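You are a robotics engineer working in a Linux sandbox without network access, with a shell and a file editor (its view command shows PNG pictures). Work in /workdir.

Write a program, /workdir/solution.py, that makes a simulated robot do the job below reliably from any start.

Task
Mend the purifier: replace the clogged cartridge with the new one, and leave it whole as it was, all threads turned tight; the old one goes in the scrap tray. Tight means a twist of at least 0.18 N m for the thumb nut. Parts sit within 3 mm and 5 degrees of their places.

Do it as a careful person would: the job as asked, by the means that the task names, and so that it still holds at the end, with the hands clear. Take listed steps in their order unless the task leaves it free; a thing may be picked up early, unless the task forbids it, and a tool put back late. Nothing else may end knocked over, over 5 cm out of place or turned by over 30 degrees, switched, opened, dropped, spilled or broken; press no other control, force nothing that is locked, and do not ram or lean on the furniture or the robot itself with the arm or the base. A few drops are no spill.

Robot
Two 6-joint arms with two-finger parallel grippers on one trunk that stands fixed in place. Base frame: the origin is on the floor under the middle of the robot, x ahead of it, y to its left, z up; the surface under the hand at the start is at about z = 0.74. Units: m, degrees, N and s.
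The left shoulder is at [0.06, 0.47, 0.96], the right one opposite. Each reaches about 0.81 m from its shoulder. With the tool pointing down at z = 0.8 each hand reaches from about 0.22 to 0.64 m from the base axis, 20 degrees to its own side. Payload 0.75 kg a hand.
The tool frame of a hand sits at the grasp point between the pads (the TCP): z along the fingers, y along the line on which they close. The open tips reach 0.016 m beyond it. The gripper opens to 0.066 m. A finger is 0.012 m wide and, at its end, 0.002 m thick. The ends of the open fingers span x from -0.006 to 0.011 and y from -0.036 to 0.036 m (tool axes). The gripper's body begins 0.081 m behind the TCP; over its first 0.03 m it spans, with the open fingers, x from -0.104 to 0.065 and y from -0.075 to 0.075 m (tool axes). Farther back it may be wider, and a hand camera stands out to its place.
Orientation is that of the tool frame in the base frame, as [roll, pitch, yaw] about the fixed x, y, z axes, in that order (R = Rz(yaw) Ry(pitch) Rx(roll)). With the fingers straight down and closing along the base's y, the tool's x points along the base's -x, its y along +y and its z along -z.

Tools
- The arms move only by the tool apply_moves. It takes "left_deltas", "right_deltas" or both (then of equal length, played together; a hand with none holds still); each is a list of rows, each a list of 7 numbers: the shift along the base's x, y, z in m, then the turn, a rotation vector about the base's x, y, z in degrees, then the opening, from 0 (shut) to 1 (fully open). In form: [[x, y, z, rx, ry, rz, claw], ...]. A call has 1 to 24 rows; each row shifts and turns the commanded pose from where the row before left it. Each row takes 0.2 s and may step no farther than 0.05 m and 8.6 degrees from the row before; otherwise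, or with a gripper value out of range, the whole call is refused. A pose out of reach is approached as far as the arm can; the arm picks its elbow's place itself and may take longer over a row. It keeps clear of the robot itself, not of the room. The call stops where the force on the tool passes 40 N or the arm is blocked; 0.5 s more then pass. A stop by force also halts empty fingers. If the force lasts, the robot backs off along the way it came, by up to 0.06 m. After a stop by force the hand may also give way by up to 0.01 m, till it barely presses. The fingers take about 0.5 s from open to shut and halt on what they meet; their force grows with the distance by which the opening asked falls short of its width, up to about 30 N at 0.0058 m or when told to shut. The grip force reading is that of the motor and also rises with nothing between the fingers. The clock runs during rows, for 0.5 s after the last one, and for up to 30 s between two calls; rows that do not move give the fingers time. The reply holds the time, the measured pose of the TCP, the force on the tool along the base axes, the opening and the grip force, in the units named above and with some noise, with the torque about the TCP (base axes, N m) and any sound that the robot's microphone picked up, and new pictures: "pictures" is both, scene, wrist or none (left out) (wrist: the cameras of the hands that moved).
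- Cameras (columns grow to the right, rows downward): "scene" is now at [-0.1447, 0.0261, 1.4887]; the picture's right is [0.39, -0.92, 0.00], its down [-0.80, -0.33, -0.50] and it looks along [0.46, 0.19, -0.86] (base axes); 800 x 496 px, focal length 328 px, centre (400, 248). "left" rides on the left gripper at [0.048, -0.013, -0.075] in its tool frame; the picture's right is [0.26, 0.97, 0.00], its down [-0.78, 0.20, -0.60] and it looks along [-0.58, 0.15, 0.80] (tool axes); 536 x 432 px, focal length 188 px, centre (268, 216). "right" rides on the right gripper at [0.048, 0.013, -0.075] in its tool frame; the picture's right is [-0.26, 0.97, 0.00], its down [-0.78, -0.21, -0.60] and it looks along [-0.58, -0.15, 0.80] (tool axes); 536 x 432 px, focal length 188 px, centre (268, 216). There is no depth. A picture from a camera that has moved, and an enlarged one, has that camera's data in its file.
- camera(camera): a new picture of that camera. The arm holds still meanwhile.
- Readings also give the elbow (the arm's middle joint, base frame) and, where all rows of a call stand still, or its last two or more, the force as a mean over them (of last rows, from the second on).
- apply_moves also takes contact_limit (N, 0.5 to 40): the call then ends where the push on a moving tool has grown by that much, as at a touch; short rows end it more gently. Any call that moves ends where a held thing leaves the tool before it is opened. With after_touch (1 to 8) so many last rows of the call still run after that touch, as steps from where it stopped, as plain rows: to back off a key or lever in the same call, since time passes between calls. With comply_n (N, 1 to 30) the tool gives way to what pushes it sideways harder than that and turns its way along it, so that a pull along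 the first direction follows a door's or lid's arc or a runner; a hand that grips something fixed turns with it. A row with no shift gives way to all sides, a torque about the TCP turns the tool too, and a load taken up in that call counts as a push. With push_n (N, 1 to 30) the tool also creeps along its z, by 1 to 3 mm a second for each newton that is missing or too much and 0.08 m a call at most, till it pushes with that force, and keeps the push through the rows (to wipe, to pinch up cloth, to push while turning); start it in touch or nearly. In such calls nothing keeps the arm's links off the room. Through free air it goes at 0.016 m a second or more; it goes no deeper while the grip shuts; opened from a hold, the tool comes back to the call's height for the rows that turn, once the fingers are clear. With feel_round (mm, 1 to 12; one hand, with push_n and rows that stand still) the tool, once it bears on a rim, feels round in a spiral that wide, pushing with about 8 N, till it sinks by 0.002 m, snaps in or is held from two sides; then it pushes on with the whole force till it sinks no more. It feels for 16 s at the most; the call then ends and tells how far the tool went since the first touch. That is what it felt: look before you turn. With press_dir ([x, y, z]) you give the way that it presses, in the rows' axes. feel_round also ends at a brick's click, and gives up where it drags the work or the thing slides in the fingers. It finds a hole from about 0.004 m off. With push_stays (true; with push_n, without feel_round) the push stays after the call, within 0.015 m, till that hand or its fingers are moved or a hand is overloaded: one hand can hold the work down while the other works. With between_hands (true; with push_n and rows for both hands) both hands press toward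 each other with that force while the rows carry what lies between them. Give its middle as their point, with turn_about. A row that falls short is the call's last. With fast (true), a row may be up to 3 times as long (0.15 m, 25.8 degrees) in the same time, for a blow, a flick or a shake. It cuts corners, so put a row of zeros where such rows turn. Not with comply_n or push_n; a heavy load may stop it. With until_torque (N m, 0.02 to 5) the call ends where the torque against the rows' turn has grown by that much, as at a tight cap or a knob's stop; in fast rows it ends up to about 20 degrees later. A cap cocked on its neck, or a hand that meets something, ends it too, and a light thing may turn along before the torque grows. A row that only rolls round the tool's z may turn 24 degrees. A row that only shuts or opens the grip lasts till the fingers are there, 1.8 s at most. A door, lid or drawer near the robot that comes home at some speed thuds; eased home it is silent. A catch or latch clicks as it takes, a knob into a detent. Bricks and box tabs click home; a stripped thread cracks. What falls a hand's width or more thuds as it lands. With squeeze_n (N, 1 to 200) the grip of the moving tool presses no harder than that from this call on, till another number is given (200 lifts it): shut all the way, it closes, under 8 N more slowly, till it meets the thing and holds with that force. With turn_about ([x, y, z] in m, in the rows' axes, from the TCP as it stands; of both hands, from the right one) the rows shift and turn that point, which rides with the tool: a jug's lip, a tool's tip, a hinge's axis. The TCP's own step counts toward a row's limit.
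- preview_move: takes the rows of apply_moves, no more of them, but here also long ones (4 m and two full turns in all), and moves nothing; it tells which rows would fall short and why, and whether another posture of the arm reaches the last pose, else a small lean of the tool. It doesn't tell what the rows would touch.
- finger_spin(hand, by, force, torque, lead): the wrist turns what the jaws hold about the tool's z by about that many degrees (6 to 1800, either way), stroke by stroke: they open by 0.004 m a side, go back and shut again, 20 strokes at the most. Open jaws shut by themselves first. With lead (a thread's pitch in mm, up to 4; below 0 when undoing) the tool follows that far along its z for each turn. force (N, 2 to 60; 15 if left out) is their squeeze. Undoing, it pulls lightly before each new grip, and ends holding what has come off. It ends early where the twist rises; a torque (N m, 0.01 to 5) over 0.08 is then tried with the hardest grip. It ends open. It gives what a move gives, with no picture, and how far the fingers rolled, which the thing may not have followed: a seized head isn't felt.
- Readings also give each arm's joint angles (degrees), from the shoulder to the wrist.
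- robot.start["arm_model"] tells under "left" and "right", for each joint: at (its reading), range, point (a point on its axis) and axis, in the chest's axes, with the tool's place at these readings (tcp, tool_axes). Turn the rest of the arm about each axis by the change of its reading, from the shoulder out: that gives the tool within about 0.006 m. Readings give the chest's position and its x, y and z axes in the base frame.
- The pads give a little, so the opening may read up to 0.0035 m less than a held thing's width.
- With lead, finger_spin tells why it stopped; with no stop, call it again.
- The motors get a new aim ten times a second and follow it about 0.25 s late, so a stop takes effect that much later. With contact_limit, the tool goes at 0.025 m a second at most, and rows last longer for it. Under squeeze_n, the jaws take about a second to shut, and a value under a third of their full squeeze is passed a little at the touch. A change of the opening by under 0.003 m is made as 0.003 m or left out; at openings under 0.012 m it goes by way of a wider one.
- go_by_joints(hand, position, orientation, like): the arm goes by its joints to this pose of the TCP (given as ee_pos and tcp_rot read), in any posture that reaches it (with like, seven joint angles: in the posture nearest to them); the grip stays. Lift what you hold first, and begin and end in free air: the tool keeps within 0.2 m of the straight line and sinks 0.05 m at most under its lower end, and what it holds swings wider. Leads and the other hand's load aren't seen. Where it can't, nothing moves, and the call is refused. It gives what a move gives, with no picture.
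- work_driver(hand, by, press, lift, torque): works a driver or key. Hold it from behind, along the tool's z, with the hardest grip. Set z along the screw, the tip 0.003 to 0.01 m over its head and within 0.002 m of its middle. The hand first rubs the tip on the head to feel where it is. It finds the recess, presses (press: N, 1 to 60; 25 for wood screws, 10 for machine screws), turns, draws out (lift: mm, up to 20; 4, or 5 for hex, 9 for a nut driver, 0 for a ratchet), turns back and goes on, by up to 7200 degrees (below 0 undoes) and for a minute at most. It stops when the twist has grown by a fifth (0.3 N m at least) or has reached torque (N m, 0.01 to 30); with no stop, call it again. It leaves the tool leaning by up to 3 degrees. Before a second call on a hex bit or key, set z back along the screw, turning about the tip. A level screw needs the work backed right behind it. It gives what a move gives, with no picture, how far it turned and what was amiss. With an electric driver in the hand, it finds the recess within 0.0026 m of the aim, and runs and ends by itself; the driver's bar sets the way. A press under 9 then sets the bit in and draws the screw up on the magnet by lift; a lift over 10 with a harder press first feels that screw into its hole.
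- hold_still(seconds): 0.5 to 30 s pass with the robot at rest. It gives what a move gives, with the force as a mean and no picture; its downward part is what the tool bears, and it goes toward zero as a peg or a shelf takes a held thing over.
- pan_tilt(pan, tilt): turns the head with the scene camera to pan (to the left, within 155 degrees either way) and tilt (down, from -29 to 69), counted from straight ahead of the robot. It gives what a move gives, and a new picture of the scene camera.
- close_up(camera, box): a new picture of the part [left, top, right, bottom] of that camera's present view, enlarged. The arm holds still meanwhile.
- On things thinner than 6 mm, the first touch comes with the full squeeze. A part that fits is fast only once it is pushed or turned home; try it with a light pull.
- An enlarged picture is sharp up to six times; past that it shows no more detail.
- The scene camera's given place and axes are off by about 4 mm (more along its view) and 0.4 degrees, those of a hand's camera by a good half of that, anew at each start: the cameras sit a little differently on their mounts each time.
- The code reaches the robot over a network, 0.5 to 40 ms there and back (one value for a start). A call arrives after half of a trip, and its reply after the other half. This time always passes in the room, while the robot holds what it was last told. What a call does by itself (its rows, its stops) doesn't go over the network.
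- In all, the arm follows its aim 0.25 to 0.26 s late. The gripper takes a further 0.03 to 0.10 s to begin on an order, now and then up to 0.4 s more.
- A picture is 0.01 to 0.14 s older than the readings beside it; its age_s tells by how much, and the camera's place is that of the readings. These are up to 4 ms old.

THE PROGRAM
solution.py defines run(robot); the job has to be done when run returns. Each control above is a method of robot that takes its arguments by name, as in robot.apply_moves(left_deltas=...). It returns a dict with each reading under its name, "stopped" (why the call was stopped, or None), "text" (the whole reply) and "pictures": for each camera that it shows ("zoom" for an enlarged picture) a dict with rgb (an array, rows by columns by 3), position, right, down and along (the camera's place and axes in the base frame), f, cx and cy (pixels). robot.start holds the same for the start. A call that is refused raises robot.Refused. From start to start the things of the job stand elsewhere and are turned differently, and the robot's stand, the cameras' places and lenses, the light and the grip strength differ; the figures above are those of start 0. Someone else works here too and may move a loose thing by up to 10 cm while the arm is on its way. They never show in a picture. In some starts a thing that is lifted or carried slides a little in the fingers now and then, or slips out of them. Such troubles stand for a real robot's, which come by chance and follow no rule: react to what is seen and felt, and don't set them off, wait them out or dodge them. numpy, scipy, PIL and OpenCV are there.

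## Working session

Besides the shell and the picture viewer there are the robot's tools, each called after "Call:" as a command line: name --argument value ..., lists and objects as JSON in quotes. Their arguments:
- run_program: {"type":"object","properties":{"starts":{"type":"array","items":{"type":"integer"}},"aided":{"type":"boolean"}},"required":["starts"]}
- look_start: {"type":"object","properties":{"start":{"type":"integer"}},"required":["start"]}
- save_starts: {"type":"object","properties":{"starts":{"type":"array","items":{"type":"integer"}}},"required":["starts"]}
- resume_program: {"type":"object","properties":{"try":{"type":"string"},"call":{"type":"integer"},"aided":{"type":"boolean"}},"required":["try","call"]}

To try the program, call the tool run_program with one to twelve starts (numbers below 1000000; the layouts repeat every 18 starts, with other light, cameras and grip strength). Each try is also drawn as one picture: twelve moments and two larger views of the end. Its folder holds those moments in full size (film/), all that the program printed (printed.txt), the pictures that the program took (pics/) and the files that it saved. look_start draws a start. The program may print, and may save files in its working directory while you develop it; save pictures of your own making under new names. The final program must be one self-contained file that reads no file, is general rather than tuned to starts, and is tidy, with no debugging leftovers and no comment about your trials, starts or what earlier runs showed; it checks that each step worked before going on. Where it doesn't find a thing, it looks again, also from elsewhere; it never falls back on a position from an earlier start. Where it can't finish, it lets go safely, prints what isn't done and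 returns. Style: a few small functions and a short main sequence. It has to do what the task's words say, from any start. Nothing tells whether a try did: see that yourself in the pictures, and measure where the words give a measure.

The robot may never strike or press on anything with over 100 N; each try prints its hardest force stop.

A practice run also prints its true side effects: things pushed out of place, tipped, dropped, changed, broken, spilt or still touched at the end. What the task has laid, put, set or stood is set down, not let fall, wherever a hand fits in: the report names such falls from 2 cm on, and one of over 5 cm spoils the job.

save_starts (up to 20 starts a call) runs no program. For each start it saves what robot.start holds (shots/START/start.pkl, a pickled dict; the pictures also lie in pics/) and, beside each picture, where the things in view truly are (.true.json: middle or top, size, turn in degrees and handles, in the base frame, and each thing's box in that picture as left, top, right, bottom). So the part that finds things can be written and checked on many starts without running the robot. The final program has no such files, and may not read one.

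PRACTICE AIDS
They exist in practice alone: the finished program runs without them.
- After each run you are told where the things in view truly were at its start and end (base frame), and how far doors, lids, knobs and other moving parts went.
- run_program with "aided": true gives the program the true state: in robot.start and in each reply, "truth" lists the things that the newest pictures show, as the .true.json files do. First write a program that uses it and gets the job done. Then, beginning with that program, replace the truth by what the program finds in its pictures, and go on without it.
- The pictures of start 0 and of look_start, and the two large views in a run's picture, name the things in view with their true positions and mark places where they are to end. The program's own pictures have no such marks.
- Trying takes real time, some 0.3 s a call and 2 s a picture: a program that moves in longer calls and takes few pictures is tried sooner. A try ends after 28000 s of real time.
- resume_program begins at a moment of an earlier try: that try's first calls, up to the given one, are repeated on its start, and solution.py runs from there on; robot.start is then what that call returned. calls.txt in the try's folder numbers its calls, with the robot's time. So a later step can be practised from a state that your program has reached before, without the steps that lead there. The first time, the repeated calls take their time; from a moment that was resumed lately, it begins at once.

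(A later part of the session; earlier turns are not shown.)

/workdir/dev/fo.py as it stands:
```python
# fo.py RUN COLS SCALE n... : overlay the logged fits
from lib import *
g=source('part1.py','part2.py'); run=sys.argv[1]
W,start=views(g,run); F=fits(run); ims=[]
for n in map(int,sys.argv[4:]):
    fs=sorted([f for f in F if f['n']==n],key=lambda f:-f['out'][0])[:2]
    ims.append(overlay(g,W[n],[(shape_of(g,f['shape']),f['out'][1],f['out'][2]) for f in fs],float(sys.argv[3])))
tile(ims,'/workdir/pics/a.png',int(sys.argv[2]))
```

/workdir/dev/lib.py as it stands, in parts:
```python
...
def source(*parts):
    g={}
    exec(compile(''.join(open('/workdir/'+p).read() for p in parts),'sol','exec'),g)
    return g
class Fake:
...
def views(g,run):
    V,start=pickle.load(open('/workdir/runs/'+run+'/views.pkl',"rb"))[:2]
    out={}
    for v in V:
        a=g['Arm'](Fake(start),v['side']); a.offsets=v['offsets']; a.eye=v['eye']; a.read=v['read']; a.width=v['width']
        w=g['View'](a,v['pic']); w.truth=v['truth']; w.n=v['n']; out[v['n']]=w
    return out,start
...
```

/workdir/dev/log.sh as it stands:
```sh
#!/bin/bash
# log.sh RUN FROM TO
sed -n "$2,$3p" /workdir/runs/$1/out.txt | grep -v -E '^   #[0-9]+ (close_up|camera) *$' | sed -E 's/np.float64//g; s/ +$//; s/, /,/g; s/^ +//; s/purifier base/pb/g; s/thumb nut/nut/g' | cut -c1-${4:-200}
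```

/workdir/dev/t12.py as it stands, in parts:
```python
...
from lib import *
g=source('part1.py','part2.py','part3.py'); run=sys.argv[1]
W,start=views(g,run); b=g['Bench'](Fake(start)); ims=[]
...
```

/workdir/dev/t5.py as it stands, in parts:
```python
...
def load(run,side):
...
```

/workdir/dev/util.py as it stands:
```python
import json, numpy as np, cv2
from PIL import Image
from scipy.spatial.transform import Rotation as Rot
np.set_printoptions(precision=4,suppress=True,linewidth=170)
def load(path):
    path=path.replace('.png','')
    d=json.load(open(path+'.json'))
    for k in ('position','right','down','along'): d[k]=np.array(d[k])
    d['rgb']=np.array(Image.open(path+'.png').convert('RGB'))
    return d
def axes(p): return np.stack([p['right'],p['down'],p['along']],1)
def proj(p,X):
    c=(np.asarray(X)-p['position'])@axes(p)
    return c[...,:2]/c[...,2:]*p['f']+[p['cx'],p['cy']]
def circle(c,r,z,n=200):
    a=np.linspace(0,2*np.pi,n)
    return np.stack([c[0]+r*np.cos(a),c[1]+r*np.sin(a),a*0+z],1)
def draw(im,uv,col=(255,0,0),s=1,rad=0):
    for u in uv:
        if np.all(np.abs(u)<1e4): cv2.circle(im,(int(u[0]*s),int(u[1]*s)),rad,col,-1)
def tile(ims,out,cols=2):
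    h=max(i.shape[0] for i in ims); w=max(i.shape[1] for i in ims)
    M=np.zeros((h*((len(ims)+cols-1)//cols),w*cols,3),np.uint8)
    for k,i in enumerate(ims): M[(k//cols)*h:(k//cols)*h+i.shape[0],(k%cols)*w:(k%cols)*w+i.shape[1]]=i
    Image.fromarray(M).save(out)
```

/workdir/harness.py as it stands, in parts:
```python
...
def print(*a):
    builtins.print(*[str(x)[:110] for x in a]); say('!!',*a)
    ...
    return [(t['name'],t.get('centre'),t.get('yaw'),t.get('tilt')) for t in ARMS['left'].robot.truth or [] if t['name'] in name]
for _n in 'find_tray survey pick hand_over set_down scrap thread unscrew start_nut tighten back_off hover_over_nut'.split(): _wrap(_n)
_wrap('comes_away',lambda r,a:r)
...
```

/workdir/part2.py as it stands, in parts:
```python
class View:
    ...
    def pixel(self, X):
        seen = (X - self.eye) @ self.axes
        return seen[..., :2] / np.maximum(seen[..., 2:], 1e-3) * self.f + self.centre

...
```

Call:
run_program --starts '[108,109,110,111,112,113,114,115,116,117,118,119]' --aided true

```text
start 108: the program ran to its end; ended at 854 s after 686 calls; force stops 0; side effects: none; picture: runs/012_start108/film.png
truly, at the start (base frame, m): purifier base middle [0.506, 0.182, 0.811], turned -75.0 degrees; centring ring middle [0.504, 0.189, 0.766], turned -75.0 degrees; centring ring middle [0.504, 0.189, 0.834], turned -75.0 degrees; carbon block middle [0.504, 0.189, 0.849], turned -75.0 degrees; clear housing middle [0.504, 0.189, 0.812], turned -75.0 degrees; housing lid middle [0.504, 0.189, 0.864], turned -75.0 degrees; new cartridge middle [0.442, 0.328, 0.78], turned 44.0 degrees; thumb nut middle [0.504, 0.189, 0.879], turned -75.0 degrees; clogged cartridge middle [0.504, 0.189, 0.8], turned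 -75.0 degrees; filter scrap top [0.411, -0.176, 0.744], turned -96.0 degrees; scrap tray middle [0.411, -0.176, 0.755], turned -96.0 degrees; leaflet middle [0.608, -0.157, 0.873], turned -90.0 degrees; parts board middle [0.41, 0.336, 0.752], turned -91.0 degrees
truly, at the end (base frame, m): purifier base middle [0.507, 0.186, 0.811], turned -80.0 degrees; centring ring middle [0.506, 0.194, 0.766], turned -79.0 degrees; centring ring middle [0.506, 0.194, 0.834], turned -79.0 degrees; carbon block middle [0.506, 0.194, 0.849], turned -79.0 degrees; clear housing middle [0.507, 0.193, 0.812], turned -81.0 degrees; housing lid middle [0.506, 0.193, 0.864], turned -99.0 degrees; new cartridge middle [0.506, 0.193, 0.8], turned 56.0 degrees; thumb nut middle [0.505, 0.194, 0.879], turned -24.0 degrees; clogged cartridge middle [0.414, -0.176, 0.774], turned -158.0 degrees; filter scrap top [0.411, -0.176, 0.744], turned -96.0 degrees; parts board middle [0.41, 0.336, 0.752], turned -91.0 degrees; scrap tray middle [0.411, -0.176, 0.755], turned -96.0 degrees
Mishap: the purifier does not show clearly

start 109: the program ran to its end; ended at 834 s after 620 calls; force stops 0; side effects: none; picture: runs/012_start109/film.png
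truly, at the start (base frame, m): purifier base middle [0.352, 0.033, 0.811], turned -126.0 degrees; centring ring middle [0.356, 0.039, 0.766], turned -126.0 degrees; centring ring middle [0.356, 0.039, 0.834], turned -126.0 degrees; carbon block middle [0.356, 0.039, 0.849], turned -126.0 degrees; clear housing middle [0.356, 0.039, 0.812], turned -126.0 degrees; housing lid middle [0.356, 0.039, 0.864], turned -126.0 degrees; new cartridge middle [0.416, 0.297, 0.759], turned 4.0 degrees; thumb nut middle [0.356, 0.039, 0.879], turned -126.0 degrees; clogged cartridge middle [0.356, 0.039, 0.8], turned -126.0 degrees; filter scrap top [0.379, -0.326, 0.744], turned -71.0 degrees; scrap tray middle [0.379, -0.326, 0.755], turned -71.0 degrees; leaflet middle [0.623, -0.235, 0.873], turned -94.0 degrees; parts board middle [0.407, 0.195, 0.752], turned -91.0 degrees
truly, at the end (base frame, m): purifier base middle [0.329, 0.051, 0.811], turned -156.0 degrees; centring ring middle [0.335, 0.055, 0.766], turned -157.0 degrees; centring ring middle [0.336, 0.054, 0.834], turned -159.0 degrees; carbon block middle [0.336, 0.054, 0.849], turned -159.0 degrees; clear housing middle [0.336, 0.054, 0.812], turned -157.0 degrees; housing lid middle [0.335, 0.054, 0.864], turned -158.0 degrees; new cartridge middle [0.336, 0.054, 0.8], turned -71.0 degrees; thumb nut middle [0.336, 0.055, 0.879], turned -106.0 degrees; clogged cartridge middle [0.383, -0.341, 0.774], turned -178.0 degrees; filter scrap top [0.38, -0.326, 0.744], turned -71.0 degrees; scrap tray middle [0.38, -0.326, 0.755], turned -71.0 degrees; parts board middle [0.407, 0.195, 0.752], turned -91.0 degrees; leaflet middle [0.623, -0.235, 0.873], turned -94.0 degrees

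start 110: the program ran to its end; ended at 855 s after 661 calls; force stops 0; side effects: none; picture: runs/012_start110/film.png
truly, at the start (base frame, m): purifier base middle [0.378, -0.032, 0.811], turned -63.0 degrees; centring ring middle [0.375, -0.025, 0.766], turned -63.0 degrees; centring ring middle [0.375, -0.025, 0.834], turned -63.0 degrees; carbon block middle [0.375, -0.025, 0.849], turned -63.0 degrees; clear housing middle [0.375, -0.025, 0.812], turned -63.0 degrees; housing lid middle [0.375, -0.025, 0.864], turned -63.0 degrees; new cartridge middle [0.476, 0.297, 0.78], turned 63.0 degrees; thumb nut middle [0.375, -0.025, 0.879], turned -63.0 degrees; clogged cartridge middle [0.375, -0.025, 0.8], turned -63.0 degrees; filter scrap top [0.415, -0.267, 0.744], turned -92.0 degrees; parts board middle [0.501, 0.253, 0.752], turned -122.0 degrees; scrap tray middle [0.415, -0.267, 0.755], turned -92.0 degrees
truly, at the end (base frame, m): purifier base middle [0.384, -0.03, 0.811], turned -56.0 degrees; centring ring middle [0.381, -0.024, 0.766], turned -74.0 degrees; centring ring middle [0.381, -0.024, 0.834], turned -65.0 degrees; carbon block middle [0.381, -0.024, 0.849], turned -58.0 degrees; clear housing middle [0.381, -0.025, 0.812], turned -54.0 degrees; housing lid middle [0.38, -0.024, 0.864], turned -12.0 degrees; new cartridge middle [0.381, -0.024, 0.8], turned 15.0 degrees; thumb nut middle [0.38, -0.024, 0.879], turned 160.0 degrees; clogged cartridge middle [0.413, -0.278, 0.774], turned 14.0 degrees; filter scrap top [0.415, -0.267, 0.744], turned -92.0 degrees; scrap tray middle [0.415, -0.267, 0.755], turned -92.0 degrees; parts board middle [0.501, 0.253, 0.752], turned -122.0 degrees
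Mishap: the fingers missed the centring ring

start 111: the program ran to its end; ended at 612 s after 677 calls; force stops 0; side effects: none; picture: runs/012_start111/film.png
truly, at the start (base frame, m): purifier base middle [0.336, 0.028, 0.811], turned -55.0 degrees; centring ring middle [0.331, 0.035, 0.834], turned -55.0 degrees; carbon block middle [0.331, 0.035, 0.849], turned -55.0 degrees; clear housing middle [0.331, 0.035, 0.812], turned -55.0 degrees; housing lid middle [0.331, 0.035, 0.864], turned -55.0 degrees; new cartridge middle [0.32, 0.219, 0.78], turned 138.0 degrees; thumb nut middle [0.331, 0.035, 0.879], turned -55.0 degrees; clogged cartridge middle [0.331, 0.035, 0.8], turned -55.0 degrees; filter scrap top [0.347, -0.356, 0.744], turned -66.0 degrees; leaflet middle [0.573, -0.287, 0.873], turned -97.0 degrees; scrap tray middle [0.347, -0.356, 0.755], turned -66.0 degrees; parts board middle [0.36, 0.2, 0.752], turned -73.0 degrees
truly, at the end (base frame, m): purifier base middle [0.334, 0.028, 0.811], turned -56.0 degrees; centring ring middle [0.33, 0.034, 0.766], turned -56.0 degrees; centring ring middle [0.329, 0.034, 0.834], turned -24.0 degrees; carbon block middle [0.254, 0.272, 0.751], turned -74.0 degrees; clear housing middle [0.259, 0.141, 0.79], turned -116.0 degrees; housing lid middle [0.259, 0.141, 0.842], turned -116.0 degrees; new cartridge middle [0.33, 0.034, 0.8], turned -101.0 degrees; thumb nut middle [0.439, 0.276, 0.747], turned -133.0 degrees; clogged cartridge middle [0.351, -0.363, 0.774], turned -175.0 degrees; filter scrap top [0.347, -0.356, 0.744], turned -66.0 degrees; scrap tray middle [0.347, -0.356, 0.755], turned -66.0 degrees; parts board middle [0.36, 0.2, 0.752], turned -73.0 degrees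; leaflet middle [0.573, -0.287, 0.873], turned -97.0 degrees
Mishap: the right hand does not see the clogged cartridge that it is to take
Mishap: the centring ring slipped out of the fingers
Mishap: the centring ring is nowhere to be seen
Mishap: the centring ring is nowhere to be seen
Mishap: the centring ring is nowhere to be seen
Mishap: the centring ring is nowhere to be seen
Not done: put the centring ring on; put the carbon block on; put the housing with its lid on; start the thumb nut on its

start 112: the program ran to its end; ended at 153 s after 312 calls; force stops 0; side effects: none; picture: runs/012_start112/film.png
truly, at the start (base frame, m): purifier base middle [0.479, 0.078, 0.811], turned -138.0 degrees; centring ring middle [0.485, 0.083, 0.834], turned -138.0 degrees; carbon block middle [0.485, 0.083, 0.849], turned -138.0 degrees; clear housing middle [0.485, 0.083, 0.812], turned -138.0 degrees; housing lid middle [0.485, 0.083, 0.864], turned -138.0 degrees; new cartridge middle [0.512, 0.219, 0.759], turned 82.0 degrees; thumb nut middle [0.485, 0.083, 0.879], turned -138.0 degrees; clogged cartridge middle [0.485, 0.083, 0.8], turned -138.0 degrees; filter scrap top [0.375, -0.314, 0.744], turned -70.0 degrees; parts board middle [0.408, 0.25, 0.752], turned -90.0 degrees; scrap tray middle [0.375, -0.314, 0.755], turned -70.0 degrees; leaflet middle [0.625, -0.253, 0.873], turned -82.0 degrees
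truly, at the end (base frame, m): purifier base middle [0.479, 0.078, 0.811], turned -138.0 degrees; centring ring middle [0.485, 0.083, 0.834], turned -138.0 degrees; carbon block middle [0.485, 0.083, 0.849], turned -138.0 degrees; clear housing middle [0.485, 0.083, 0.812], turned -138.0 degrees; housing lid middle [0.485, 0.083, 0.864], turned -138.0 degrees; new cartridge middle [0.512, 0.219, 0.759], turned 82.0 degrees; thumb nut middle [0.485, 0.083, 0.879], turned -138.0 degrees; clogged cartridge middle [0.485, 0.083, 0.8], turned -138.0 degrees; filter scrap top [0.375, -0.314, 0.744], turned -70.0 degrees; scrap tray middle [0.375, -0.314, 0.755], turned -70.0 degrees; parts board middle [0.408, 0.25, 0.752], turned -90.0 degrees; leaflet middle [0.625, -0.253, 0.873], turned -82.0 degrees
Mishap: the purifier is nowhere to be seen
Mishap: the purifier is nowhere to be seen
Mishap: the purifier is nowhere to be seen
Mishap: the purifier is nowhere to be seen
Mishap: the purifier is nowhere to be seen
Not done: look the table over; stand the new cartridge ready; find room for the parts; take the thumb nut off; take the

start 113: the program ran to its end; ended at 775 s after 608 calls; force stops 0; side effects: none; picture: runs/012_start113/film.png
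truly, at the start (base frame, m): purifier base middle [0.358, 0.121, 0.811], turned -131.0 degrees; centring ring middle [0.363, 0.127, 0.766], turned -131.0 degrees; centring ring middle [0.363, 0.127, 0.834], turned -131.0 degrees; carbon block middle [0.363, 0.127, 0.849], turned -131.0 degrees; clear housing middle [0.363, 0.127, 0.812], turned -131.0 degrees; housing lid middle [0.363, 0.127, 0.864], turned -131.0 degrees; new cartridge middle [0.459, 0.324, 0.78], turned 142.0 degrees; thumb nut middle [0.363, 0.127, 0.879], turned -131.0 degrees; clogged cartridge middle [0.363, 0.127, 0.8], turned -131.0 degrees; filter scrap top [0.375, -0.232, 0.744], turned -96.0 degrees; parts board middle [0.408, 0.291, 0.752], turned -104.0 degrees; scrap tray middle [0.375, -0.232, 0.755], turned -96.0 degrees; leaflet middle [0.591, -0.189, 0.873], turned -86.0 degrees
truly, at the end (base frame, m): purifier base middle [0.349, 0.128, 0.811], turned -135.0 degrees; centring ring middle [0.354, 0.134, 0.834], turned -137.0 degrees; carbon block middle [0.353, 0.133, 0.849], turned -136.0 degrees; clear housing middle [0.353, 0.133, 0.812], turned -135.0 degrees; housing lid middle [0.353, 0.133, 0.864], turned -135.0 degrees; new cartridge middle [0.353, 0.134, 0.8], turned 90.0 degrees; thumb nut middle [0.354, 0.133, 0.879], turned -127.0 degrees; clogged cartridge middle [0.374, -0.23, 0.774], turned -170.0 degrees; filter scrap top [0.375, -0.232, 0.744], turned -96.0 degrees; parts board middle [0.408, 0.291, 0.752], turned -104.0 degrees; scrap tray middle [0.375, -0.232, 0.755], turned -96.0 degrees; leaflet middle [0.591, -0.189, 0.873], turned -86.0 degrees
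Mishap: the new cartridge is not where it was

start 114: the program ran to its end; ended at 971 s after 750 calls; force stops 0; side effects: none; picture: runs/012_start114/film.png
truly, at the start (base frame, m): purifier base middle [0.413, -0.058, 0.811], turned -92.0 degrees; centring ring middle [0.413, -0.051, 0.766], turned -92.0 degrees; centring ring middle [0.413, -0.051, 0.834], turned -92.0 degrees; carbon block middle [0.413, -0.051, 0.849], turned -92.0 degrees; clear housing middle [0.413, -0.051, 0.812], turned -92.0 degrees; housing lid middle [0.413, -0.051, 0.864], turned -92.0 degrees; new cartridge middle [0.498, 0.174, 0.759], turned -50.0 degrees; thumb nut middle [0.413, -0.051, 0.879], turned -92.0 degrees; clogged cartridge middle [0.413, -0.051, 0.8], turned -92.0 degrees; filter scrap top [0.375, -0.411, 0.744], turned -85.0 degrees; parts board middle [0.419, 0.102, 0.752], turned -56.0 degrees; leaflet middle [0.61, -0.274, 0.873], turned -93.0 degrees; scrap tray middle [0.375, -0.411, 0.755], turned -85.0 degrees
truly, at the end (base frame, m): purifier base middle [0.419, -0.07, 0.811], turned -108.0 degrees; centring ring middle [0.421, -0.062, 0.766], turned -107.0 degrees; centring ring middle [0.421, -0.063, 0.834], turned -103.0 degrees; carbon block middle [0.421, -0.063, 0.849], turned -109.0 degrees; clear housing middle [0.421, -0.063, 0.812], turned -106.0 degrees; housing lid middle [0.421, -0.063, 0.864], turned -119.0 degrees; new cartridge middle [0.421, -0.063, 0.8], turned 52.0 degrees; thumb nut middle [0.421, -0.063, 0.879], turned -53.0 degrees; clogged cartridge middle [0.372, -0.39, 0.774], turned -67.0 degrees; filter scrap top [0.375, -0.411, 0.744], turned -85.0 degrees; scrap tray middle [0.375, -0.411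, 0.755], turned -85.0 degrees; leaflet middle [0.61, -0.274, 0.873], turned -93.0 degrees; parts board middle [0.419, 0.102, 0.752], turned -56.0 degrees
Mishap: the purifier does not show clearly

start 115: the program ran to its end; ended at 747 s after 575 calls; force stops 0; side effects: none; picture: runs/012_start115/film.png
truly, at the start (base frame, m): purifier base middle [0.398, 0.077, 0.811], turned -118.0 degrees; centring ring middle [0.401, 0.084, 0.766], turned -118.0 degrees; centring ring middle [0.401, 0.084, 0.834], turned -118.0 degrees; carbon block middle [0.401, 0.084, 0.849], turned -118.0 degrees; clear housing middle [0.401, 0.084, 0.812], turned -118.0 degrees; housing lid middle [0.401, 0.084, 0.864], turned -118.0 degrees; new cartridge middle [0.453, 0.271, 0.78], turned 61.0 degrees; thumb nut middle [0.401, 0.084, 0.879], turned -118.0 degrees; clogged cartridge middle [0.401, 0.084, 0.8], turned -118.0 degrees; filter scrap top [0.459, -0.314, 0.744], turned -91.0 degrees; scrap tray middle [0.459, -0.314, 0.755], turned -91.0 degrees; parts board middle [0.485, 0.251, 0.752], turned -79.0 degrees; leaflet middle [0.646, -0.208, 0.873], turned -92.0 degrees
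truly, at the end (base frame, m): purifier base middle [0.37, 0.08, 0.811], turned -139.0 degrees; centring ring middle [0.375, 0.085, 0.766], turned -139.0 degrees; centring ring middle [0.376, 0.086, 0.834], turned -143.0 degrees; carbon block middle [0.376, 0.086, 0.849], turned -142.0 degrees; clear housing middle [0.375, 0.085, 0.812], turned -147.0 degrees; housing lid middle [0.375, 0.086, 0.864], turned -159.0 degrees; new cartridge middle [0.376, 0.085, 0.8], turned 16.0 degrees; thumb nut middle [0.376, 0.085, 0.879], turned -115.0 degrees; clogged cartridge middle [0.458, -0.315, 0.774], turned 179.0 degrees; filter scrap top [0.46, -0.314, 0.744], turned -91.0 degrees; scrap tray middle [0.46, -0.314, 0.755], turned -91.0 degrees; parts board middle [0.485, 0.251, 0.752], turned -79.0 degrees

start 116: the program ran to its end; ended at 158 s after 314 calls; force stops 0; side effects: none; picture: runs/012_start116/film.png
truly, at the start (base frame, m): purifier base middle [0.424, 0.094, 0.811], turned -24.0 degrees; centring ring middle [0.417, 0.097, 0.834], turned -24.0 degrees; carbon block middle [0.417, 0.097, 0.849], turned -24.0 degrees; clear housing middle [0.417, 0.097, 0.812], turned -24.0 degrees; housing lid middle [0.417, 0.097, 0.864], turned -24.0 degrees; new cartridge middle [0.403, 0.359, 0.759], turned 173.0 degrees; thumb nut middle [0.417, 0.097, 0.879], turned -24.0 degrees; clogged cartridge middle [0.417, 0.097, 0.8], turned -24.0 degrees; filter scrap top [0.339, -0.302, 0.744], turned -83.0 degrees; leaflet middle [0.546, -0.222, 0.873], turned -88.0 degrees; scrap tray middle [0.339, -0.302, 0.755], turned -83.0 degrees; parts board middle [0.373, 0.253, 0.752], turned -90.0 degrees
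truly, at the end (base frame, m): purifier base middle [0.424, 0.094, 0.811], turned -24.0 degrees; centring ring middle [0.417, 0.097, 0.766], turned -24.0 degrees; centring ring middle [0.417, 0.097, 0.834], turned -24.0 degrees; carbon block middle [0.417, 0.097, 0.849], turned -24.0 degrees; clear housing middle [0.417, 0.097, 0.812], turned -24.0 degrees; housing lid middle [0.417, 0.097, 0.864], turned -24.0 degrees; new cartridge middle [0.403, 0.359, 0.759], turned 173.0 degrees; thumb nut middle [0.417, 0.097, 0.879], turned -24.0 degrees; clogged cartridge middle [0.417, 0.097, 0.8], turned -24.0 degrees; filter scrap top [0.339, -0.302, 0.744], turned -83.0 degrees; scrap tray middle [0.339, -0.302, 0.755], turned -83.0 degrees; parts board middle [0.373, 0.253, 0.752], turned -90.0 degrees; leaflet middle [0.546, -0.222, 0.873], turned -88.0 degrees
Mishap: the purifier is nowhere to be seen
Mishap: the purifier is nowhere to be seen
Mishap: the purifier is nowhere to be seen
Mishap: the purifier is nowhere to be seen
Mishap: the purifier is nowhere to be seen
Not done: look the table over; stand the new cartridge ready; find room for the parts; take the thumb nut off; take the

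start 117: the program ran to its end; ended at 891 s after 683 calls; force stops 0; side effects: none; picture: runs/012_start117/film.png
truly, at the start (base frame, m): purifier base middle [0.426, -0.132, 0.811], turned -139.0 degrees; centring ring middle [0.432, -0.127, 0.766], turned -139.0 degrees; centring ring middle [0.432, -0.127, 0.834], turned -139.0 degrees; carbon block middle [0.432, -0.127, 0.849], turned -139.0 degrees; clear housing middle [0.432, -0.127, 0.812], turned -139.0 degrees; housing lid middle [0.432, -0.127, 0.864], turned -139.0 degrees; new cartridge middle [0.428, 0.143, 0.78], turned -37.0 degrees; thumb nut middle [0.432, -0.127, 0.879], turned -139.0 degrees; clogged cartridge middle [0.432, -0.127, 0.8], turned -139.0 degrees; filter scrap top [0.443, -0.374, 0.744], turned -98.0 degrees; scrap tray middle [0.443, -0.374, 0.755], turned -98.0 degrees; leaflet middle [0.659, -0.265, 0.873], turned -94.0 degrees; parts board middle [0.477, 0.137, 0.752], turned -110.0 degrees
truly, at the end (base frame, m): purifier base middle [0.425, -0.132, 0.811], turned -140.0 degrees; centring ring middle [0.432, -0.127, 0.766], turned -143.0 degrees; centring ring middle [0.431, -0.127, 0.834], turned -140.0 degrees; carbon block middle [0.431, -0.127, 0.849], turned -139.0 degrees; clear housing middle [0.431, -0.127, 0.812], turned -139.0 degrees; housing lid middle [0.431, -0.127, 0.864], turned -148.0 degrees; new cartridge middle [0.431, -0.127, 0.8], turned 142.0 degrees; thumb nut middle [0.431, -0.128, 0.879], turned -130.0 degrees; clogged cartridge middle [0.441, -0.375, 0.774], turned 131.0 degrees; filter scrap top [0.443, -0.374, 0.744], turned -98.0 degrees; scrap tray middle [0.443, -0.374, 0.755], turned -98.0 degrees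; parts board middle [0.477, 0.137, 0.752], turned -110.0 degrees
Mishap: the housing with its lid does not sit at its place

start 118: the program ran to its end; ended at 843 s after 665 calls; force stops 0; side effects: none; picture: runs/012_start118/film.png
truly, at the start (base frame, m): purifier base middle [0.474, 0.122, 0.811], turned -113.0 degrees; centring ring middle [0.477, 0.129, 0.834], turned -113.0 degrees; carbon block middle [0.477, 0.129, 0.849], turned -113.0 degrees; clear housing middle [0.477, 0.129, 0.812], turned -113.0 degrees; housing lid middle [0.477, 0.129, 0.864], turned -113.0 degrees; new cartridge middle [0.386, 0.312, 0.78], turned -8.0 degrees; thumb nut middle [0.477, 0.129, 0.879], turned -113.0 degrees; clogged cartridge middle [0.477, 0.129, 0.8], turned -113.0 degrees; filter scrap top [0.328, -0.251, 0.744], turned -75.0 degrees; leaflet middle [0.56, -0.196, 0.873], turned -93.0 degrees; parts board middle [0.364, 0.284, 0.752], turned -89.0 degrees; scrap tray middle [0.328, -0.251, 0.755], turned -75.0 degrees
truly, at the end (base frame, m): purifier base middle [0.473, 0.123, 0.811], turned -120.0 degrees; centring ring middle [0.477, 0.129, 0.766], turned -120.0 degrees; centring ring middle [0.477, 0.129, 0.834], turned -120.0 degrees; clear housing middle [0.478, 0.13, 0.812], turned -118.0 degrees; housing lid middle [0.477, 0.13, 0.864], turned -109.0 degrees; new cartridge middle [0.477, 0.129, 0.8], turned -30.0 degrees; thumb nut middle [0.477, 0.129, 0.879], turned -115.0 degrees; clogged cartridge middle [0.333, -0.259, 0.774], turned -157.0 degrees; filter scrap top [0.328, -0.25, 0.744], turned -75.0 degrees; scrap tray middle [0.328, -0.25, 0.755], turned -75.0 degrees; parts board middle [0.364, 0.284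, 0.752], turned -89.0 degrees; leaflet middle [0.56, -0.196, 0.873], turned -93.0 degrees
Mishap: the new cartridge is not where it was
Mishap: the new cartridge is not where it was
Mishap: the fingers missed the centring ring
Mishap: the fingers missed the centring ring

start 119: the program ran to its end; ended at 164 s after 132 calls; force stops 0; side effects: none; picture: runs/012_start119/film.png
truly, at the start (base frame, m): purifier base middle [0.354, 0.022, 0.811], turned -75.0 degrees; carbon block middle [0.352, 0.029, 0.849], turned -75.0 degrees; clear housing middle [0.352, 0.029, 0.812], turned -75.0 degrees; housing lid middle [0.352, 0.029, 0.864], turned -75.0 degrees; new cartridge middle [0.4, 0.278, 0.78], turned -64.0 degrees; thumb nut middle [0.352, 0.029, 0.879], turned -75.0 degrees; clogged cartridge middle [0.352, 0.029, 0.8], turned -75.0 degrees; filter scrap top [0.341, -0.286, 0.744], turned -102.0 degrees; leaflet middle [0.552, -0.209, 0.873], turned -91.0 degrees; parts board middle [0.372, 0.25, 0.752], turned -98.0 degrees; scrap tray middle [0.341, -0.286, 0.755], turned -102.0 degrees
truly, at the end (base frame, m): purifier base middle [0.386, 0.041, 0.811], turned -126.0 degrees; centring ring middle [0.39, 0.048, 0.766], turned -126.0 degrees; centring ring middle [0.39, 0.047, 0.834], turned -126.0 degrees; carbon block middle [0.39, 0.047, 0.849], turned -126.0 degrees; clear housing middle [0.39, 0.047, 0.812], turned -127.0 degrees; housing lid middle [0.39, 0.047, 0.864], turned -127.0 degrees; new cartridge middle [0.4, 0.278, 0.78], turned -64.0 degrees; thumb nut middle [0.39, 0.047, 0.879], turned -125.0 degrees; clogged cartridge middle [0.39, 0.048, 0.8], turned -126.0 degrees; filter scrap top [0.341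, -0.286, 0.744], turned -102.0 degrees; scrap tray middle [0.341, -0.286, 0.755], turned -102.0 degrees; parts board middle [0.372, 0.25, 0.752], turned -98.0 degrees; leaflet middle [0.552, -0.209, 0.873], turned -91.0 degrees
Mishap: the purifier is not where it was
Mishap: the purifier is not where it was
Mishap: the purifier is not where it was
Mishap: the purifier is not where it was
Mishap: the purifier is not where it was
Not done: take the thumb nut off; take the housing with its lid off; take the carbon block off; take the centring ring o
```

```bash
cd /workdir; cat > dev/drift.py <<'E'
# drift.py RUN... : where the purifier moved, by phase (aided runs)
from lib import *
import re
for run in sys.argv[1:]:
    V,start,tape,F=pickle.load(open('/workdir/runs/'+run+'/views.pkl','rb')); ph={}; cur=''
    for l in open('/workdir/runs/'+run+'/out.txt'):
        if l.startswith('> ') and l.split()[1] in 'survey pick hand_over set_down scrap thread unscrew start_nut tighten back_off'.split(): cur=l.split()[1][:6]+':'+l.split()[-1][:4]
        m=re.match(r'   #(\d+)',l)
        if m: ph[int(m[1])]=cur
    last=None; out=[]
    for i,(n,kw,r) in enumerate(tape):
        for t in r.get('truth') or []:
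            if t['name']=='purifier base':
                c=np.r_[np.array(t['centre'][:2])*1000,t['yaw']]
                if last is None: last=c
                if np.abs(c-last).max()>=2.5: out.append(f"{i}{ph.get(i)}{(c-last).round().astype(int).tolist()}".replace(' ','')); last=c
    print(run[9:],*out)
E
cd dev; python drift.py 012_start1{08,09,10,11,13,14,15,17,18,19}; ./log.sh 012_start119 100 200 170 | head -90
```

```text
108 657tighte:tigh[0,3,-4]
109 549start_:nut[-4,0,-3] 560tighte:tigh[-4,2,-8] 568tighte:tigh[-6,3,-5] 575tighte:tigh[-6,3,-7] 584tighte:tigh[-3,3,-2] 596tighte:tigh[1,4,5] 609tighte:tigh[-4,3,-5] 612tighte:tigh[2,0,-3]
110 138unscre:unsc[8,-1,8] 639tighte:tigh[1,2,-4] 641tighte:tigh[-2,0,3]
111
113 151unscre:unsc[1,5,6] 565tighte:tigh[-4,1,-3] 599tighte:tigh[-4,0,-4] 600tighte:tigh[-2,1,-3]
114 712tighte:tigh[0,-2,-3] 726tighte:tigh[4,-6,-8] 741tighte:tigh[2,-4,-5]
115 83unscre:unsc[-1,2,3] 110unscre:unsc[-3,2,-2] 525tighte:tigh[-8,-2,-6] 526tighte:tigh[-5,0,-5] 541tighte:tigh[-9,1,-9]
117
118 644tighte:tigh[2,1,-3] 660tighte:tigh[-3,0,-4]
119 77unscre:unsc[-3,-1,-5] 79back_o:left[0,-3,0] 86unscre:unsc[9,4,-13] 88back_o:left[0,5,-1] 98unscre:unsc[18,9,-20] 116unscre:unsc[11,3,-12] 118back_o:left[-3,2,0] 128unscre:unsc[6,-4,0] 130back_o:left[-6,4,0]
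< fit_whole (49,(0.78),array([0.343 ,0.0198,0.7377]),array([ 0.0001,-0.0008, 1.    ]))
< fit_whole (52,(0.77),array([0.3428,0.0191,0.738 ]),array([0.0017,0.0035,1.    ]))
< fit_whole (55,(0.77),array([0.343 ,0.0198,0.7383]),array([-0.0012,-0.0011, 1.    ]))
< fit_whole (58,(0.76),array([0.343 ,0.019 ,0.7386]),array([0.0001,0.0022,1.    ]))
< calibrate (array([0.3431,0.0193,0.7372]),array([-0.0048, 0.0082,-1.1521, 3.1626, 2.3953, 3.2962]))
#59 t=59.4 l p=[308.2,99.6,320.9] F=[-0.1,0.3,-3.5] Mz=0.01 j4=67.4 j7=52.7 w=0.0659
#61 t=61.4 l p=[358.6,220.2,320.3] F=[3.1,-2.6,0.5] Mz=-0.02 j4=92.3 j7=41.6 w=0.0659
#63 t=63.3 l p=[330.0,342.9,324.1] F=[4.1,-1.9,1.9] Mz=-0.03 j4=103.4 j7=21.8 w=0.0659
#65 t=64.9 l p=[278.2,340.3,322.3] F=[2.9,-2.0,1.8] Mz=-0.01 j4=111.2 j7=27.4 w=0.0659
> find_tray
#66 t=67.6 r p=[312.3,-98.1,314.9] F=[-3.1,-4.4,-1.3] Mz=-0.05 j4=65.6 j7=57.6 w=0.0659
> tray_middle
< tray_middle (array([ 0.35 ,-0.29 , 0.744]),(0.057008771254956896))
#68 t=70.2 r p=[276.0,-339.6,321.1] F=[2.8,1.5,1.1] Mz=0.01 j4=111.0 j7=33.1 w=0.0659
> find  new cartridge
#69 t=72.7 l p=[309.7,97.1,314.5] F=[-3.6,4.9,-3.4] Mz=-0.03 j4=66.5 j7=52.6 w=0.0659
fit@71 q=0.71 moved=[5.2,22.3,6.5] at=[390.2,267.3,10.5] axis=[-1.9,1.2,1000.0]
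fit@71 q=0.44 moved=[21.1,27.5,-0.7] at=[376.1,272.5,19.3] axis=[981.4,191.8,-0.2]
fit@71 q=0.41 moved=[19.4,34.3,-1.5] at=[378.4,264.3,18.5] axis=[939.4,342.7,0.4]
fit@71 q=0.44 moved=[19.2,31.0,3.2] at=[389.2,250.0,23.2] axis=[356.7,934.2,0.1]
fit@71 q=0.38 moved=[17.7,33.3,-2.0] at=[402.7,248.3,18.0] axis=[113.6,993.5,0.1]
fit@71 q=0.29 moved=[5.5,29.1,1.5] at=[405.5,248.1,21.5] axis=[-571.5,820.6,0.2]
fit@71 q=0.37 moved=[24.1,7.9,0.1] at=[435.0,237.9,20.1] axis=[-931.1,364.8,-0.3]
< find (array([0.3902,0.2673,0.7505]),array([-0.0019, 0.0012, 1.    ]))
> free_spot  left carbon block
< free_spot (array([0.25,0.3 ,0.74]),(0.0))
> free_spot  left housing with its lid
< free_spot (array([0.25,0.17,0.74]),(0.0))
> free_spot  left nut
< free_spot (array([0.49,0.32,0.74]),(0.0))
> unscrew
> grip_nut
> hover_over_nut
#72 t=75.9 l p=[309.8,96.8,314.8] F=[-2.8,3.5,-2.2] Mz=0.01 j4=66.4 j7=52.6 w=0.043     cpu=2.3
#73 t=79.0 l p=[344.9,20.2,194.9] F=[-3.4,6.3,-0.6] Mz=0.01 j4=57.2 j7=-3.1 w=0.043
fit@74 q=0.64 moved=[-1.2,-0.3,0.6] at=[341.9,19.0,-2.2] axis=[-3.3,3.5,1000.0]
#75 t=80.8 l p=[340.8,18.7,163.2] F=[0.9,-1.5,2.4] Mz=-0.01 j4=61.7 j7=-3.4 w=0.043
#76 t=81.9 l p=[340.7,19.1,152.7] F=[0.9,-1.1,6.8] Mz=0.03 j4=63.3 j7=-3.0 w=0.043
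#77 t=84.0 l p=[358.0,24.3,154.6] F=[7.1,-6.3,6.0] Mz=0.28 j4=63.0 j7=-155.7 w=0.0433
fit@78 q=0.37 moved=[-0.7,-0.9,3.5] at=[340.8,18.6,1.3] axis=[2.2,5.3,1000.0]
!! Mishap: the purifier is not where it was
> back_off  left
#79 t=86.2 l p=[357.3,23.1,202.6] F=[0.6,-1.9,-2.9] Mz=0.01 j4=56.2 j7=-155.9 w=0.043
> back_off  right
> unscrew
> grip_nut
> hover_over_nut
#80 t=87.0 l p=[357.3,23.0,203.0] F=[0.1,-0.8,-3.1] Mz=-0.03 j4=56.1 j7=-155.9 w=0.043
#81 t=92.3 l p=[340.1,21.9,201.3] F=[-3.0,5.9,-1.7] Mz=-0.01 j4=56.5 j7=-3.4 w=0.043
#82 t=93.4 l p=[339.9,21.9,201.8] F=[-2.6,5.4,-2.2] Mz=-0.02 j4=56.4 j7=-3.3 w=0.043
fit@83 q=0.63 moved=[-2.8,-3.5,-0.2] at=[338.7,16.0,-2.4] axis=[-2.8,1.6,1000.0]
#84 t=95.4 l p=[338.2,13.2,164.7] F=[0.9,-1.3,1.6] Mz=-0.02 j4=60.9 j7=-2.6 w=0.043
#85 t=96.7 l p=[337.4,14.5,152.6] F=[1.3,-1.9,7.3] Mz=0.03 j4=62.3 j7=-2.6 w=0.043
#86 t=98.6 l p=[330.7,15.2,157.1] F=[-8.5,9.0,15.4] Mz=0.37 j4=62.9 j7=-155.9 w=0.0437
fit@87 q=0.25 moved=[-6.3,8.5,-0.9] at=[332.1,24.7,-3.3] axis=[1.0,0.8,1000.0]
!! Mishap: the purifier is not where it was
> back_off  left
#88 t=100.9 l p=[335.5,14.3,203.8] F=[0.5,-0.6,-2.2] Mz=0.01 j4=55.4 j7=-155.8 w=0.043
> back_off  right
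> find  purifier
#89 t=106.2 l p=[327.5,33.4,304.3] F=[-3.3,4.1,-3.1] Mz=-0.01 j4=41.2 j7=-9.6 w=0.043
#90 t=107.5 l p=[327.8,34.1,308.7] F=[-3.1,4.2,-2.7] Mz=0.03 j4=40.3 j7=-3.6 w=0.043
fit@92 q=0.79 moved=[3.8,-4.1,-8.3] at=[348.8,25.9,-4.3] axis=[0.0,-0.4,1000.0]
< find (array([0.3488,0.0259,0.7357]),array([ 0.    ,-0.0004, 1.    ]))
> unscrew
> grip_nut
> hover_over_nut
#93 t=108.4 l p=[327.9,34.0,308.7] F=[-2.9,3.0,-1.6] Mz=0.03 j4=40.3 j7=-3.6 w=0.043
#94 t=110.3 l p=[348.2,24.0,200.5] F=[0.3,-0.7,2.3] Mz=-0.01 j4=57.3 j7=-2.8 w=0.043
fit@95 q=0.64 moved=[0.5,-1.4,2.0] at=[349.3,24.4,-2.4] axis=[-1.7,1.9,1000.0]
#96 t=112.2 l p=[348.7,25.2,162.8] F=[-1.8,1.9,1.0] Mz=0.01 j4=61.7 j7=-3.7 w=0.043
#97 t=113.3 l p=[349.3,23.8,153.9] F=[0.0,-1.3,1.4] Mz=-0.04 j4=63.1 j7=-3.2 w=0.043
#98 t=115.2 l p=[351.4,29.5,155.1] F=[-3.6,8.3,9.0] Mz=0.29 j4=64.2 j7=-155.7 w=0.0439
fit@99 q=0.26 moved=[9.2,6.0,-0.0] at=[358.2,30.7,-2.4] axis=[1.4,0.4,1000.0]
!! Mishap: the purifier is not where it was
> back_off  left
#100 t=117.5 l p=[355.0,31.1,203.7] F=[-0.2,-0.4,-2.8] Mz=-0.01 j4=58.1 j7=-155.9 w=0.043
> back_off  right
> find  purifier
#101 t=122.9 l p=[340.9,41.6,304.3] F=[-3.5,4.6,-2.1] Mz=-0.04 j4=41.6 j7=-9.5 w=0.043
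#102 t=124.2 l p=[339.2,42.2,310.3] F=[-4.9,7.3,-4.1] Mz=-0.03 j4=40.1 j7=-3.2 w=0.043
fit@104 q=0.58 moved=[2.5,-4.0,-3.9] at=[367.5,36.0,0.1] axis=[0.0,-0.6,1000.0]
fit@105 q=0.31 moved=[37.5,5.5,1.6] at=[732.5,155.5,5.6] axis=[-0.3,-0.1,1000.0]
```

```bash
cd /workdir && cat > dev/gaps.py <<'E'
import re,sys
for run in sys.argv[1:]:
    L=open('/workdir/runs/'+run+'/out.txt').read().replace('np.float64','').replace('np.float32','').split('\n'); ctx=''; out=[]
    for l in L:
        if l.startswith('< calibrate_camera'): out.append('cam'+re.sub(r'(\d\.\d\d)\d+',r'\1',l[19:]).replace(' ',''))
        if l.startswith(('> thread','> set_down','> start_nut')): ctx=l.split()[1][:3]+(l.split()[2][:3] if 'thread' in l else '')
        elif l.startswith('< lower'): out.append(ctx+':'+l[9:].split(',')[0])
    print(run[9:],*out)
E
python dev/gaps.py 012_start1{08,09,10,11,12,13,14,15,16,17,18,19}; cd dev; python fo.py 012_start119 2 1.2 74 78 2>&1 | tail -1
```

```text
108 cam((0.79),[0.6,-2.2,0.2]) cam((0.85),[0.7,0.5,-0.3]) cam((0.79),[0.6,-2.2,0.2]) cam((0.82),[0.7,0.5,-0.3]) set:-1.0 set:1.8 set:0.9 set:-0.0 set:0.5 thrnew:46.4 thrnew:46.0 thrnew:2.0 thrcen:1.9 thrcar:44.0 thrcar:45.7 thrcar:1.5 thrhou:2.4 sta:-0.8
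109 cam((0.65),[-3.1,-0.1,1.7]) cam((0.75),[-2.4,-0.3,4.7]) set:0.8 set:-0.9 set:1.2 set:-0.2 set:-0.0 set:-0.7 thrnew:2.1 thrcen:52.9 thrcen:52.4 thrcen:-0.3 thrcar:1.6 thrhou:1.8 sta:-1.8
110 cam((0.91),[3.1,0.7,1.1]) cam((0.85),[2.7,0.8,1.2]) set:3.2 set:1.4 set:1.5 set:0.0 set:0.6 set:2.1 thrnew:46.5 thrnew:45.6 thrnew:45.9 thrnew:2.0 thrcen:52.6 thrcen:54.8 thrcen:52.7 thrcen:3.1 thrcar:2.1 thrhou:9.8 thrhou:10.6 thrhou:10.8 thrhou:9.2 thrhou:3.3 sta:0.8
111 cam((0.91),[1.6,1.1,1.2]) cam((0.72),[2.5,0.6,2.8]) set:-1.6 set:1.4 set:0.5 set:0.2 set:1.2 thrnew:2.0 thrcen:52.3
112 cam((0.91),[-0.3,-0.7,-1.7]) cam((0.87),[-3.0,-1.2,2.0]) cam((0.90),[-0.3,-0.7,-1.7]) cam((0.90),[-3.0,-1.2,2.0]) cam((0.89),[-0.3,-0.7,-1.7]) cam((0.90),[-3.0,-1.2,2.0]) cam((0.90),[-0.3,-0.7,-1.7]) cam((0.90),[-3.0,-1.2,2.0]) cam((0.90),[-0.3,-0.7,-1.7]) cam((0.90),[-3.0,-1.2,2.0])
113 cam((0.52),[-1.2,-0.5,0.2]) cam((0.77),[2.8,0.6,-1.5]) set:-0.9 set:1.5 set:0.7 set:-0.0 set:-0.0 thrnew:46.2 thrnew:45.8 thrnew:45.9 thrnew:46.0 thrnew:46.1 thrnew:46.5 thrnew:46.0 thrnew:46.6 thrnew:1.9 thrcen:1.9 thrcar:1.4 thrhou:1.9 sta:-2.6
114 cam((0.50),[2.1,3.8,0.8]) cam((0.83),[-0.0,1.8,3.9]) cam((0.46),[2.1,3.8,0.7]) cam((0.84),[-0.1,1.8,3.9]) set:0.7 set:1.3 set:1.1 set:0.8 set:0.4 set:1.5 thrnew:47.4 thrnew:47.6 thrnew:3.3 thrcen:53.1 thrcen:51.6 thrcen:54.6 thrcen:45.6 thrcen:40.4 thrcen:32.8 thrcen:33.3 thrcen:33.4 thrcen:32.7 thrcen:32.5 thrcen:4.1 thrcar:2.7 thrhou:9.8 thrhou:11.0 thrhou:11.7 thrhou:3.3 sta:-0.3 sta:0.7
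115 cam((0.86),[-1.6,0.7,2.0]) cam((0.88),[0.9,-1.6,2.0]) set:-2.2 set:0.5 set:-1.3 set:-0.0 set:0.0 thrnew:2.2 thrcen:52.8 thrcen:52.7 thrcen:1.0 thrcar:1.1 thrhou:2.3 sta:-1.4
116 cam((0.92),[1.2,-1.7,-1.5]) cam((0.84),[-0.1,1.6,1.8]) cam((0.90),[1.2,-1.7,-1.5]) cam((0.85),[-0.1,1.6,1.8]) cam((0.90),[1.2,-1.7,-1.5]) cam((0.85),[-0.1,1.5,1.8]) cam((0.90),[1.2,-1.7,-1.5]) cam((0.85),[-0.1,1.6,1.8]) cam((0.90),[1.2,-1.7,-1.5]) cam((0.85),[-0.1,1.6,1.8])
117 cam((0.84),[-2.1,-0.4,3.3]) cam((0.55),[0.9,-2.5,-2.8]) set:-0.6 set:-2.1 set:1.0 set:-1.6 set:-0.1 set:-0.5 thrnew:2.6 thrcen:52.4 thrcen:52.5 thrcen:0.0 thrcar:44.6 thrcar:46.2 thrcar:44.7 thrcar:1.6 thrhou:2.6 thrhou:2.0 sta:-2.5
118 cam((0.90),[2.7,3.7,1.3]) cam((0.88),[-0.9,-0.5,1.8]) set:-1.0 set:1.5 set:0.5 set:0.7 set:2.0 thrnew:3.2 thrcen:53.9 thrcen:54.6 thrcen:53.2 thrcen:54.6 thrcen:2.7 thrcar:44.6 thrcar:46.1 thrcar:4.9 thrhou:12.8 thrhou:10.0 thrhou:2.8 sta:-2.7
119 cam((0.34),[2.1,0.0,1.7]) cam((0.89),[0.8,-2.4,1.5])
```

View /workdir/pics/a.png

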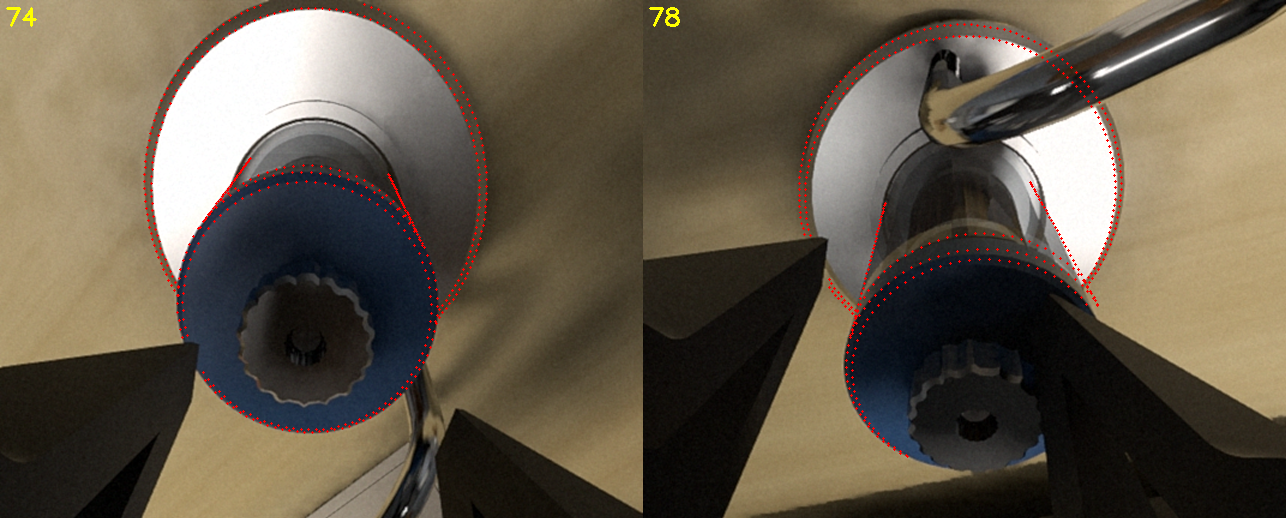

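```bash
cd /workdir/dev && cat > t13.py <<'E'
from lib import *
g=source('part1.py','part2.py'); ims=[]
for run,k in (('119',0),('114',0),('113',0),('117',1),('109',0),('110',0)):
    V,start=pickle.load(open('/workdir/runs/012_start'+run+'/views.pkl',"rb"))[:2]
    v=V[k]; a=g['Arm'](Fake(start),v['side']); a.read=v['read']; a.width=v['width']
    w=g['View'](a,v['pic']); a.look=lambda *x:w; a.read=w.read
    q=g['calibrate_camera'](a)
    lines = [((8.7, 0, 16), (-9.6, 0, 0)), ((-0.9, 0, 16), (-7.8, 2.1, -22)), ((8.7, 2.6, 16), (4.5, 9.3, -22))]
    share = np.linspace(0.08, 0.92, 14)[:, None]
    P = np.concatenate([((np.array(a_) + share * d) / 1000 + [0, a.width / 2, 0]) * [1, s, 1] for s in (1, -1) for a_, d in lines])
    im=w.rgb.copy()
    for u in w.pixel(P@w.tool.T+w.tcp): cv2.circle(im,(int(u[0]+.5),int(u[1]+.5)),1,(255,0,0),-1)
    cv2.putText(im,f'{run} {q:.2f}',(5,25),0,0.8,(255,255,0),2); ims.append(im)
tile(ims,'/workdir/pics/a.png',3)
E
python t13.py
```

```text
(no output)
```

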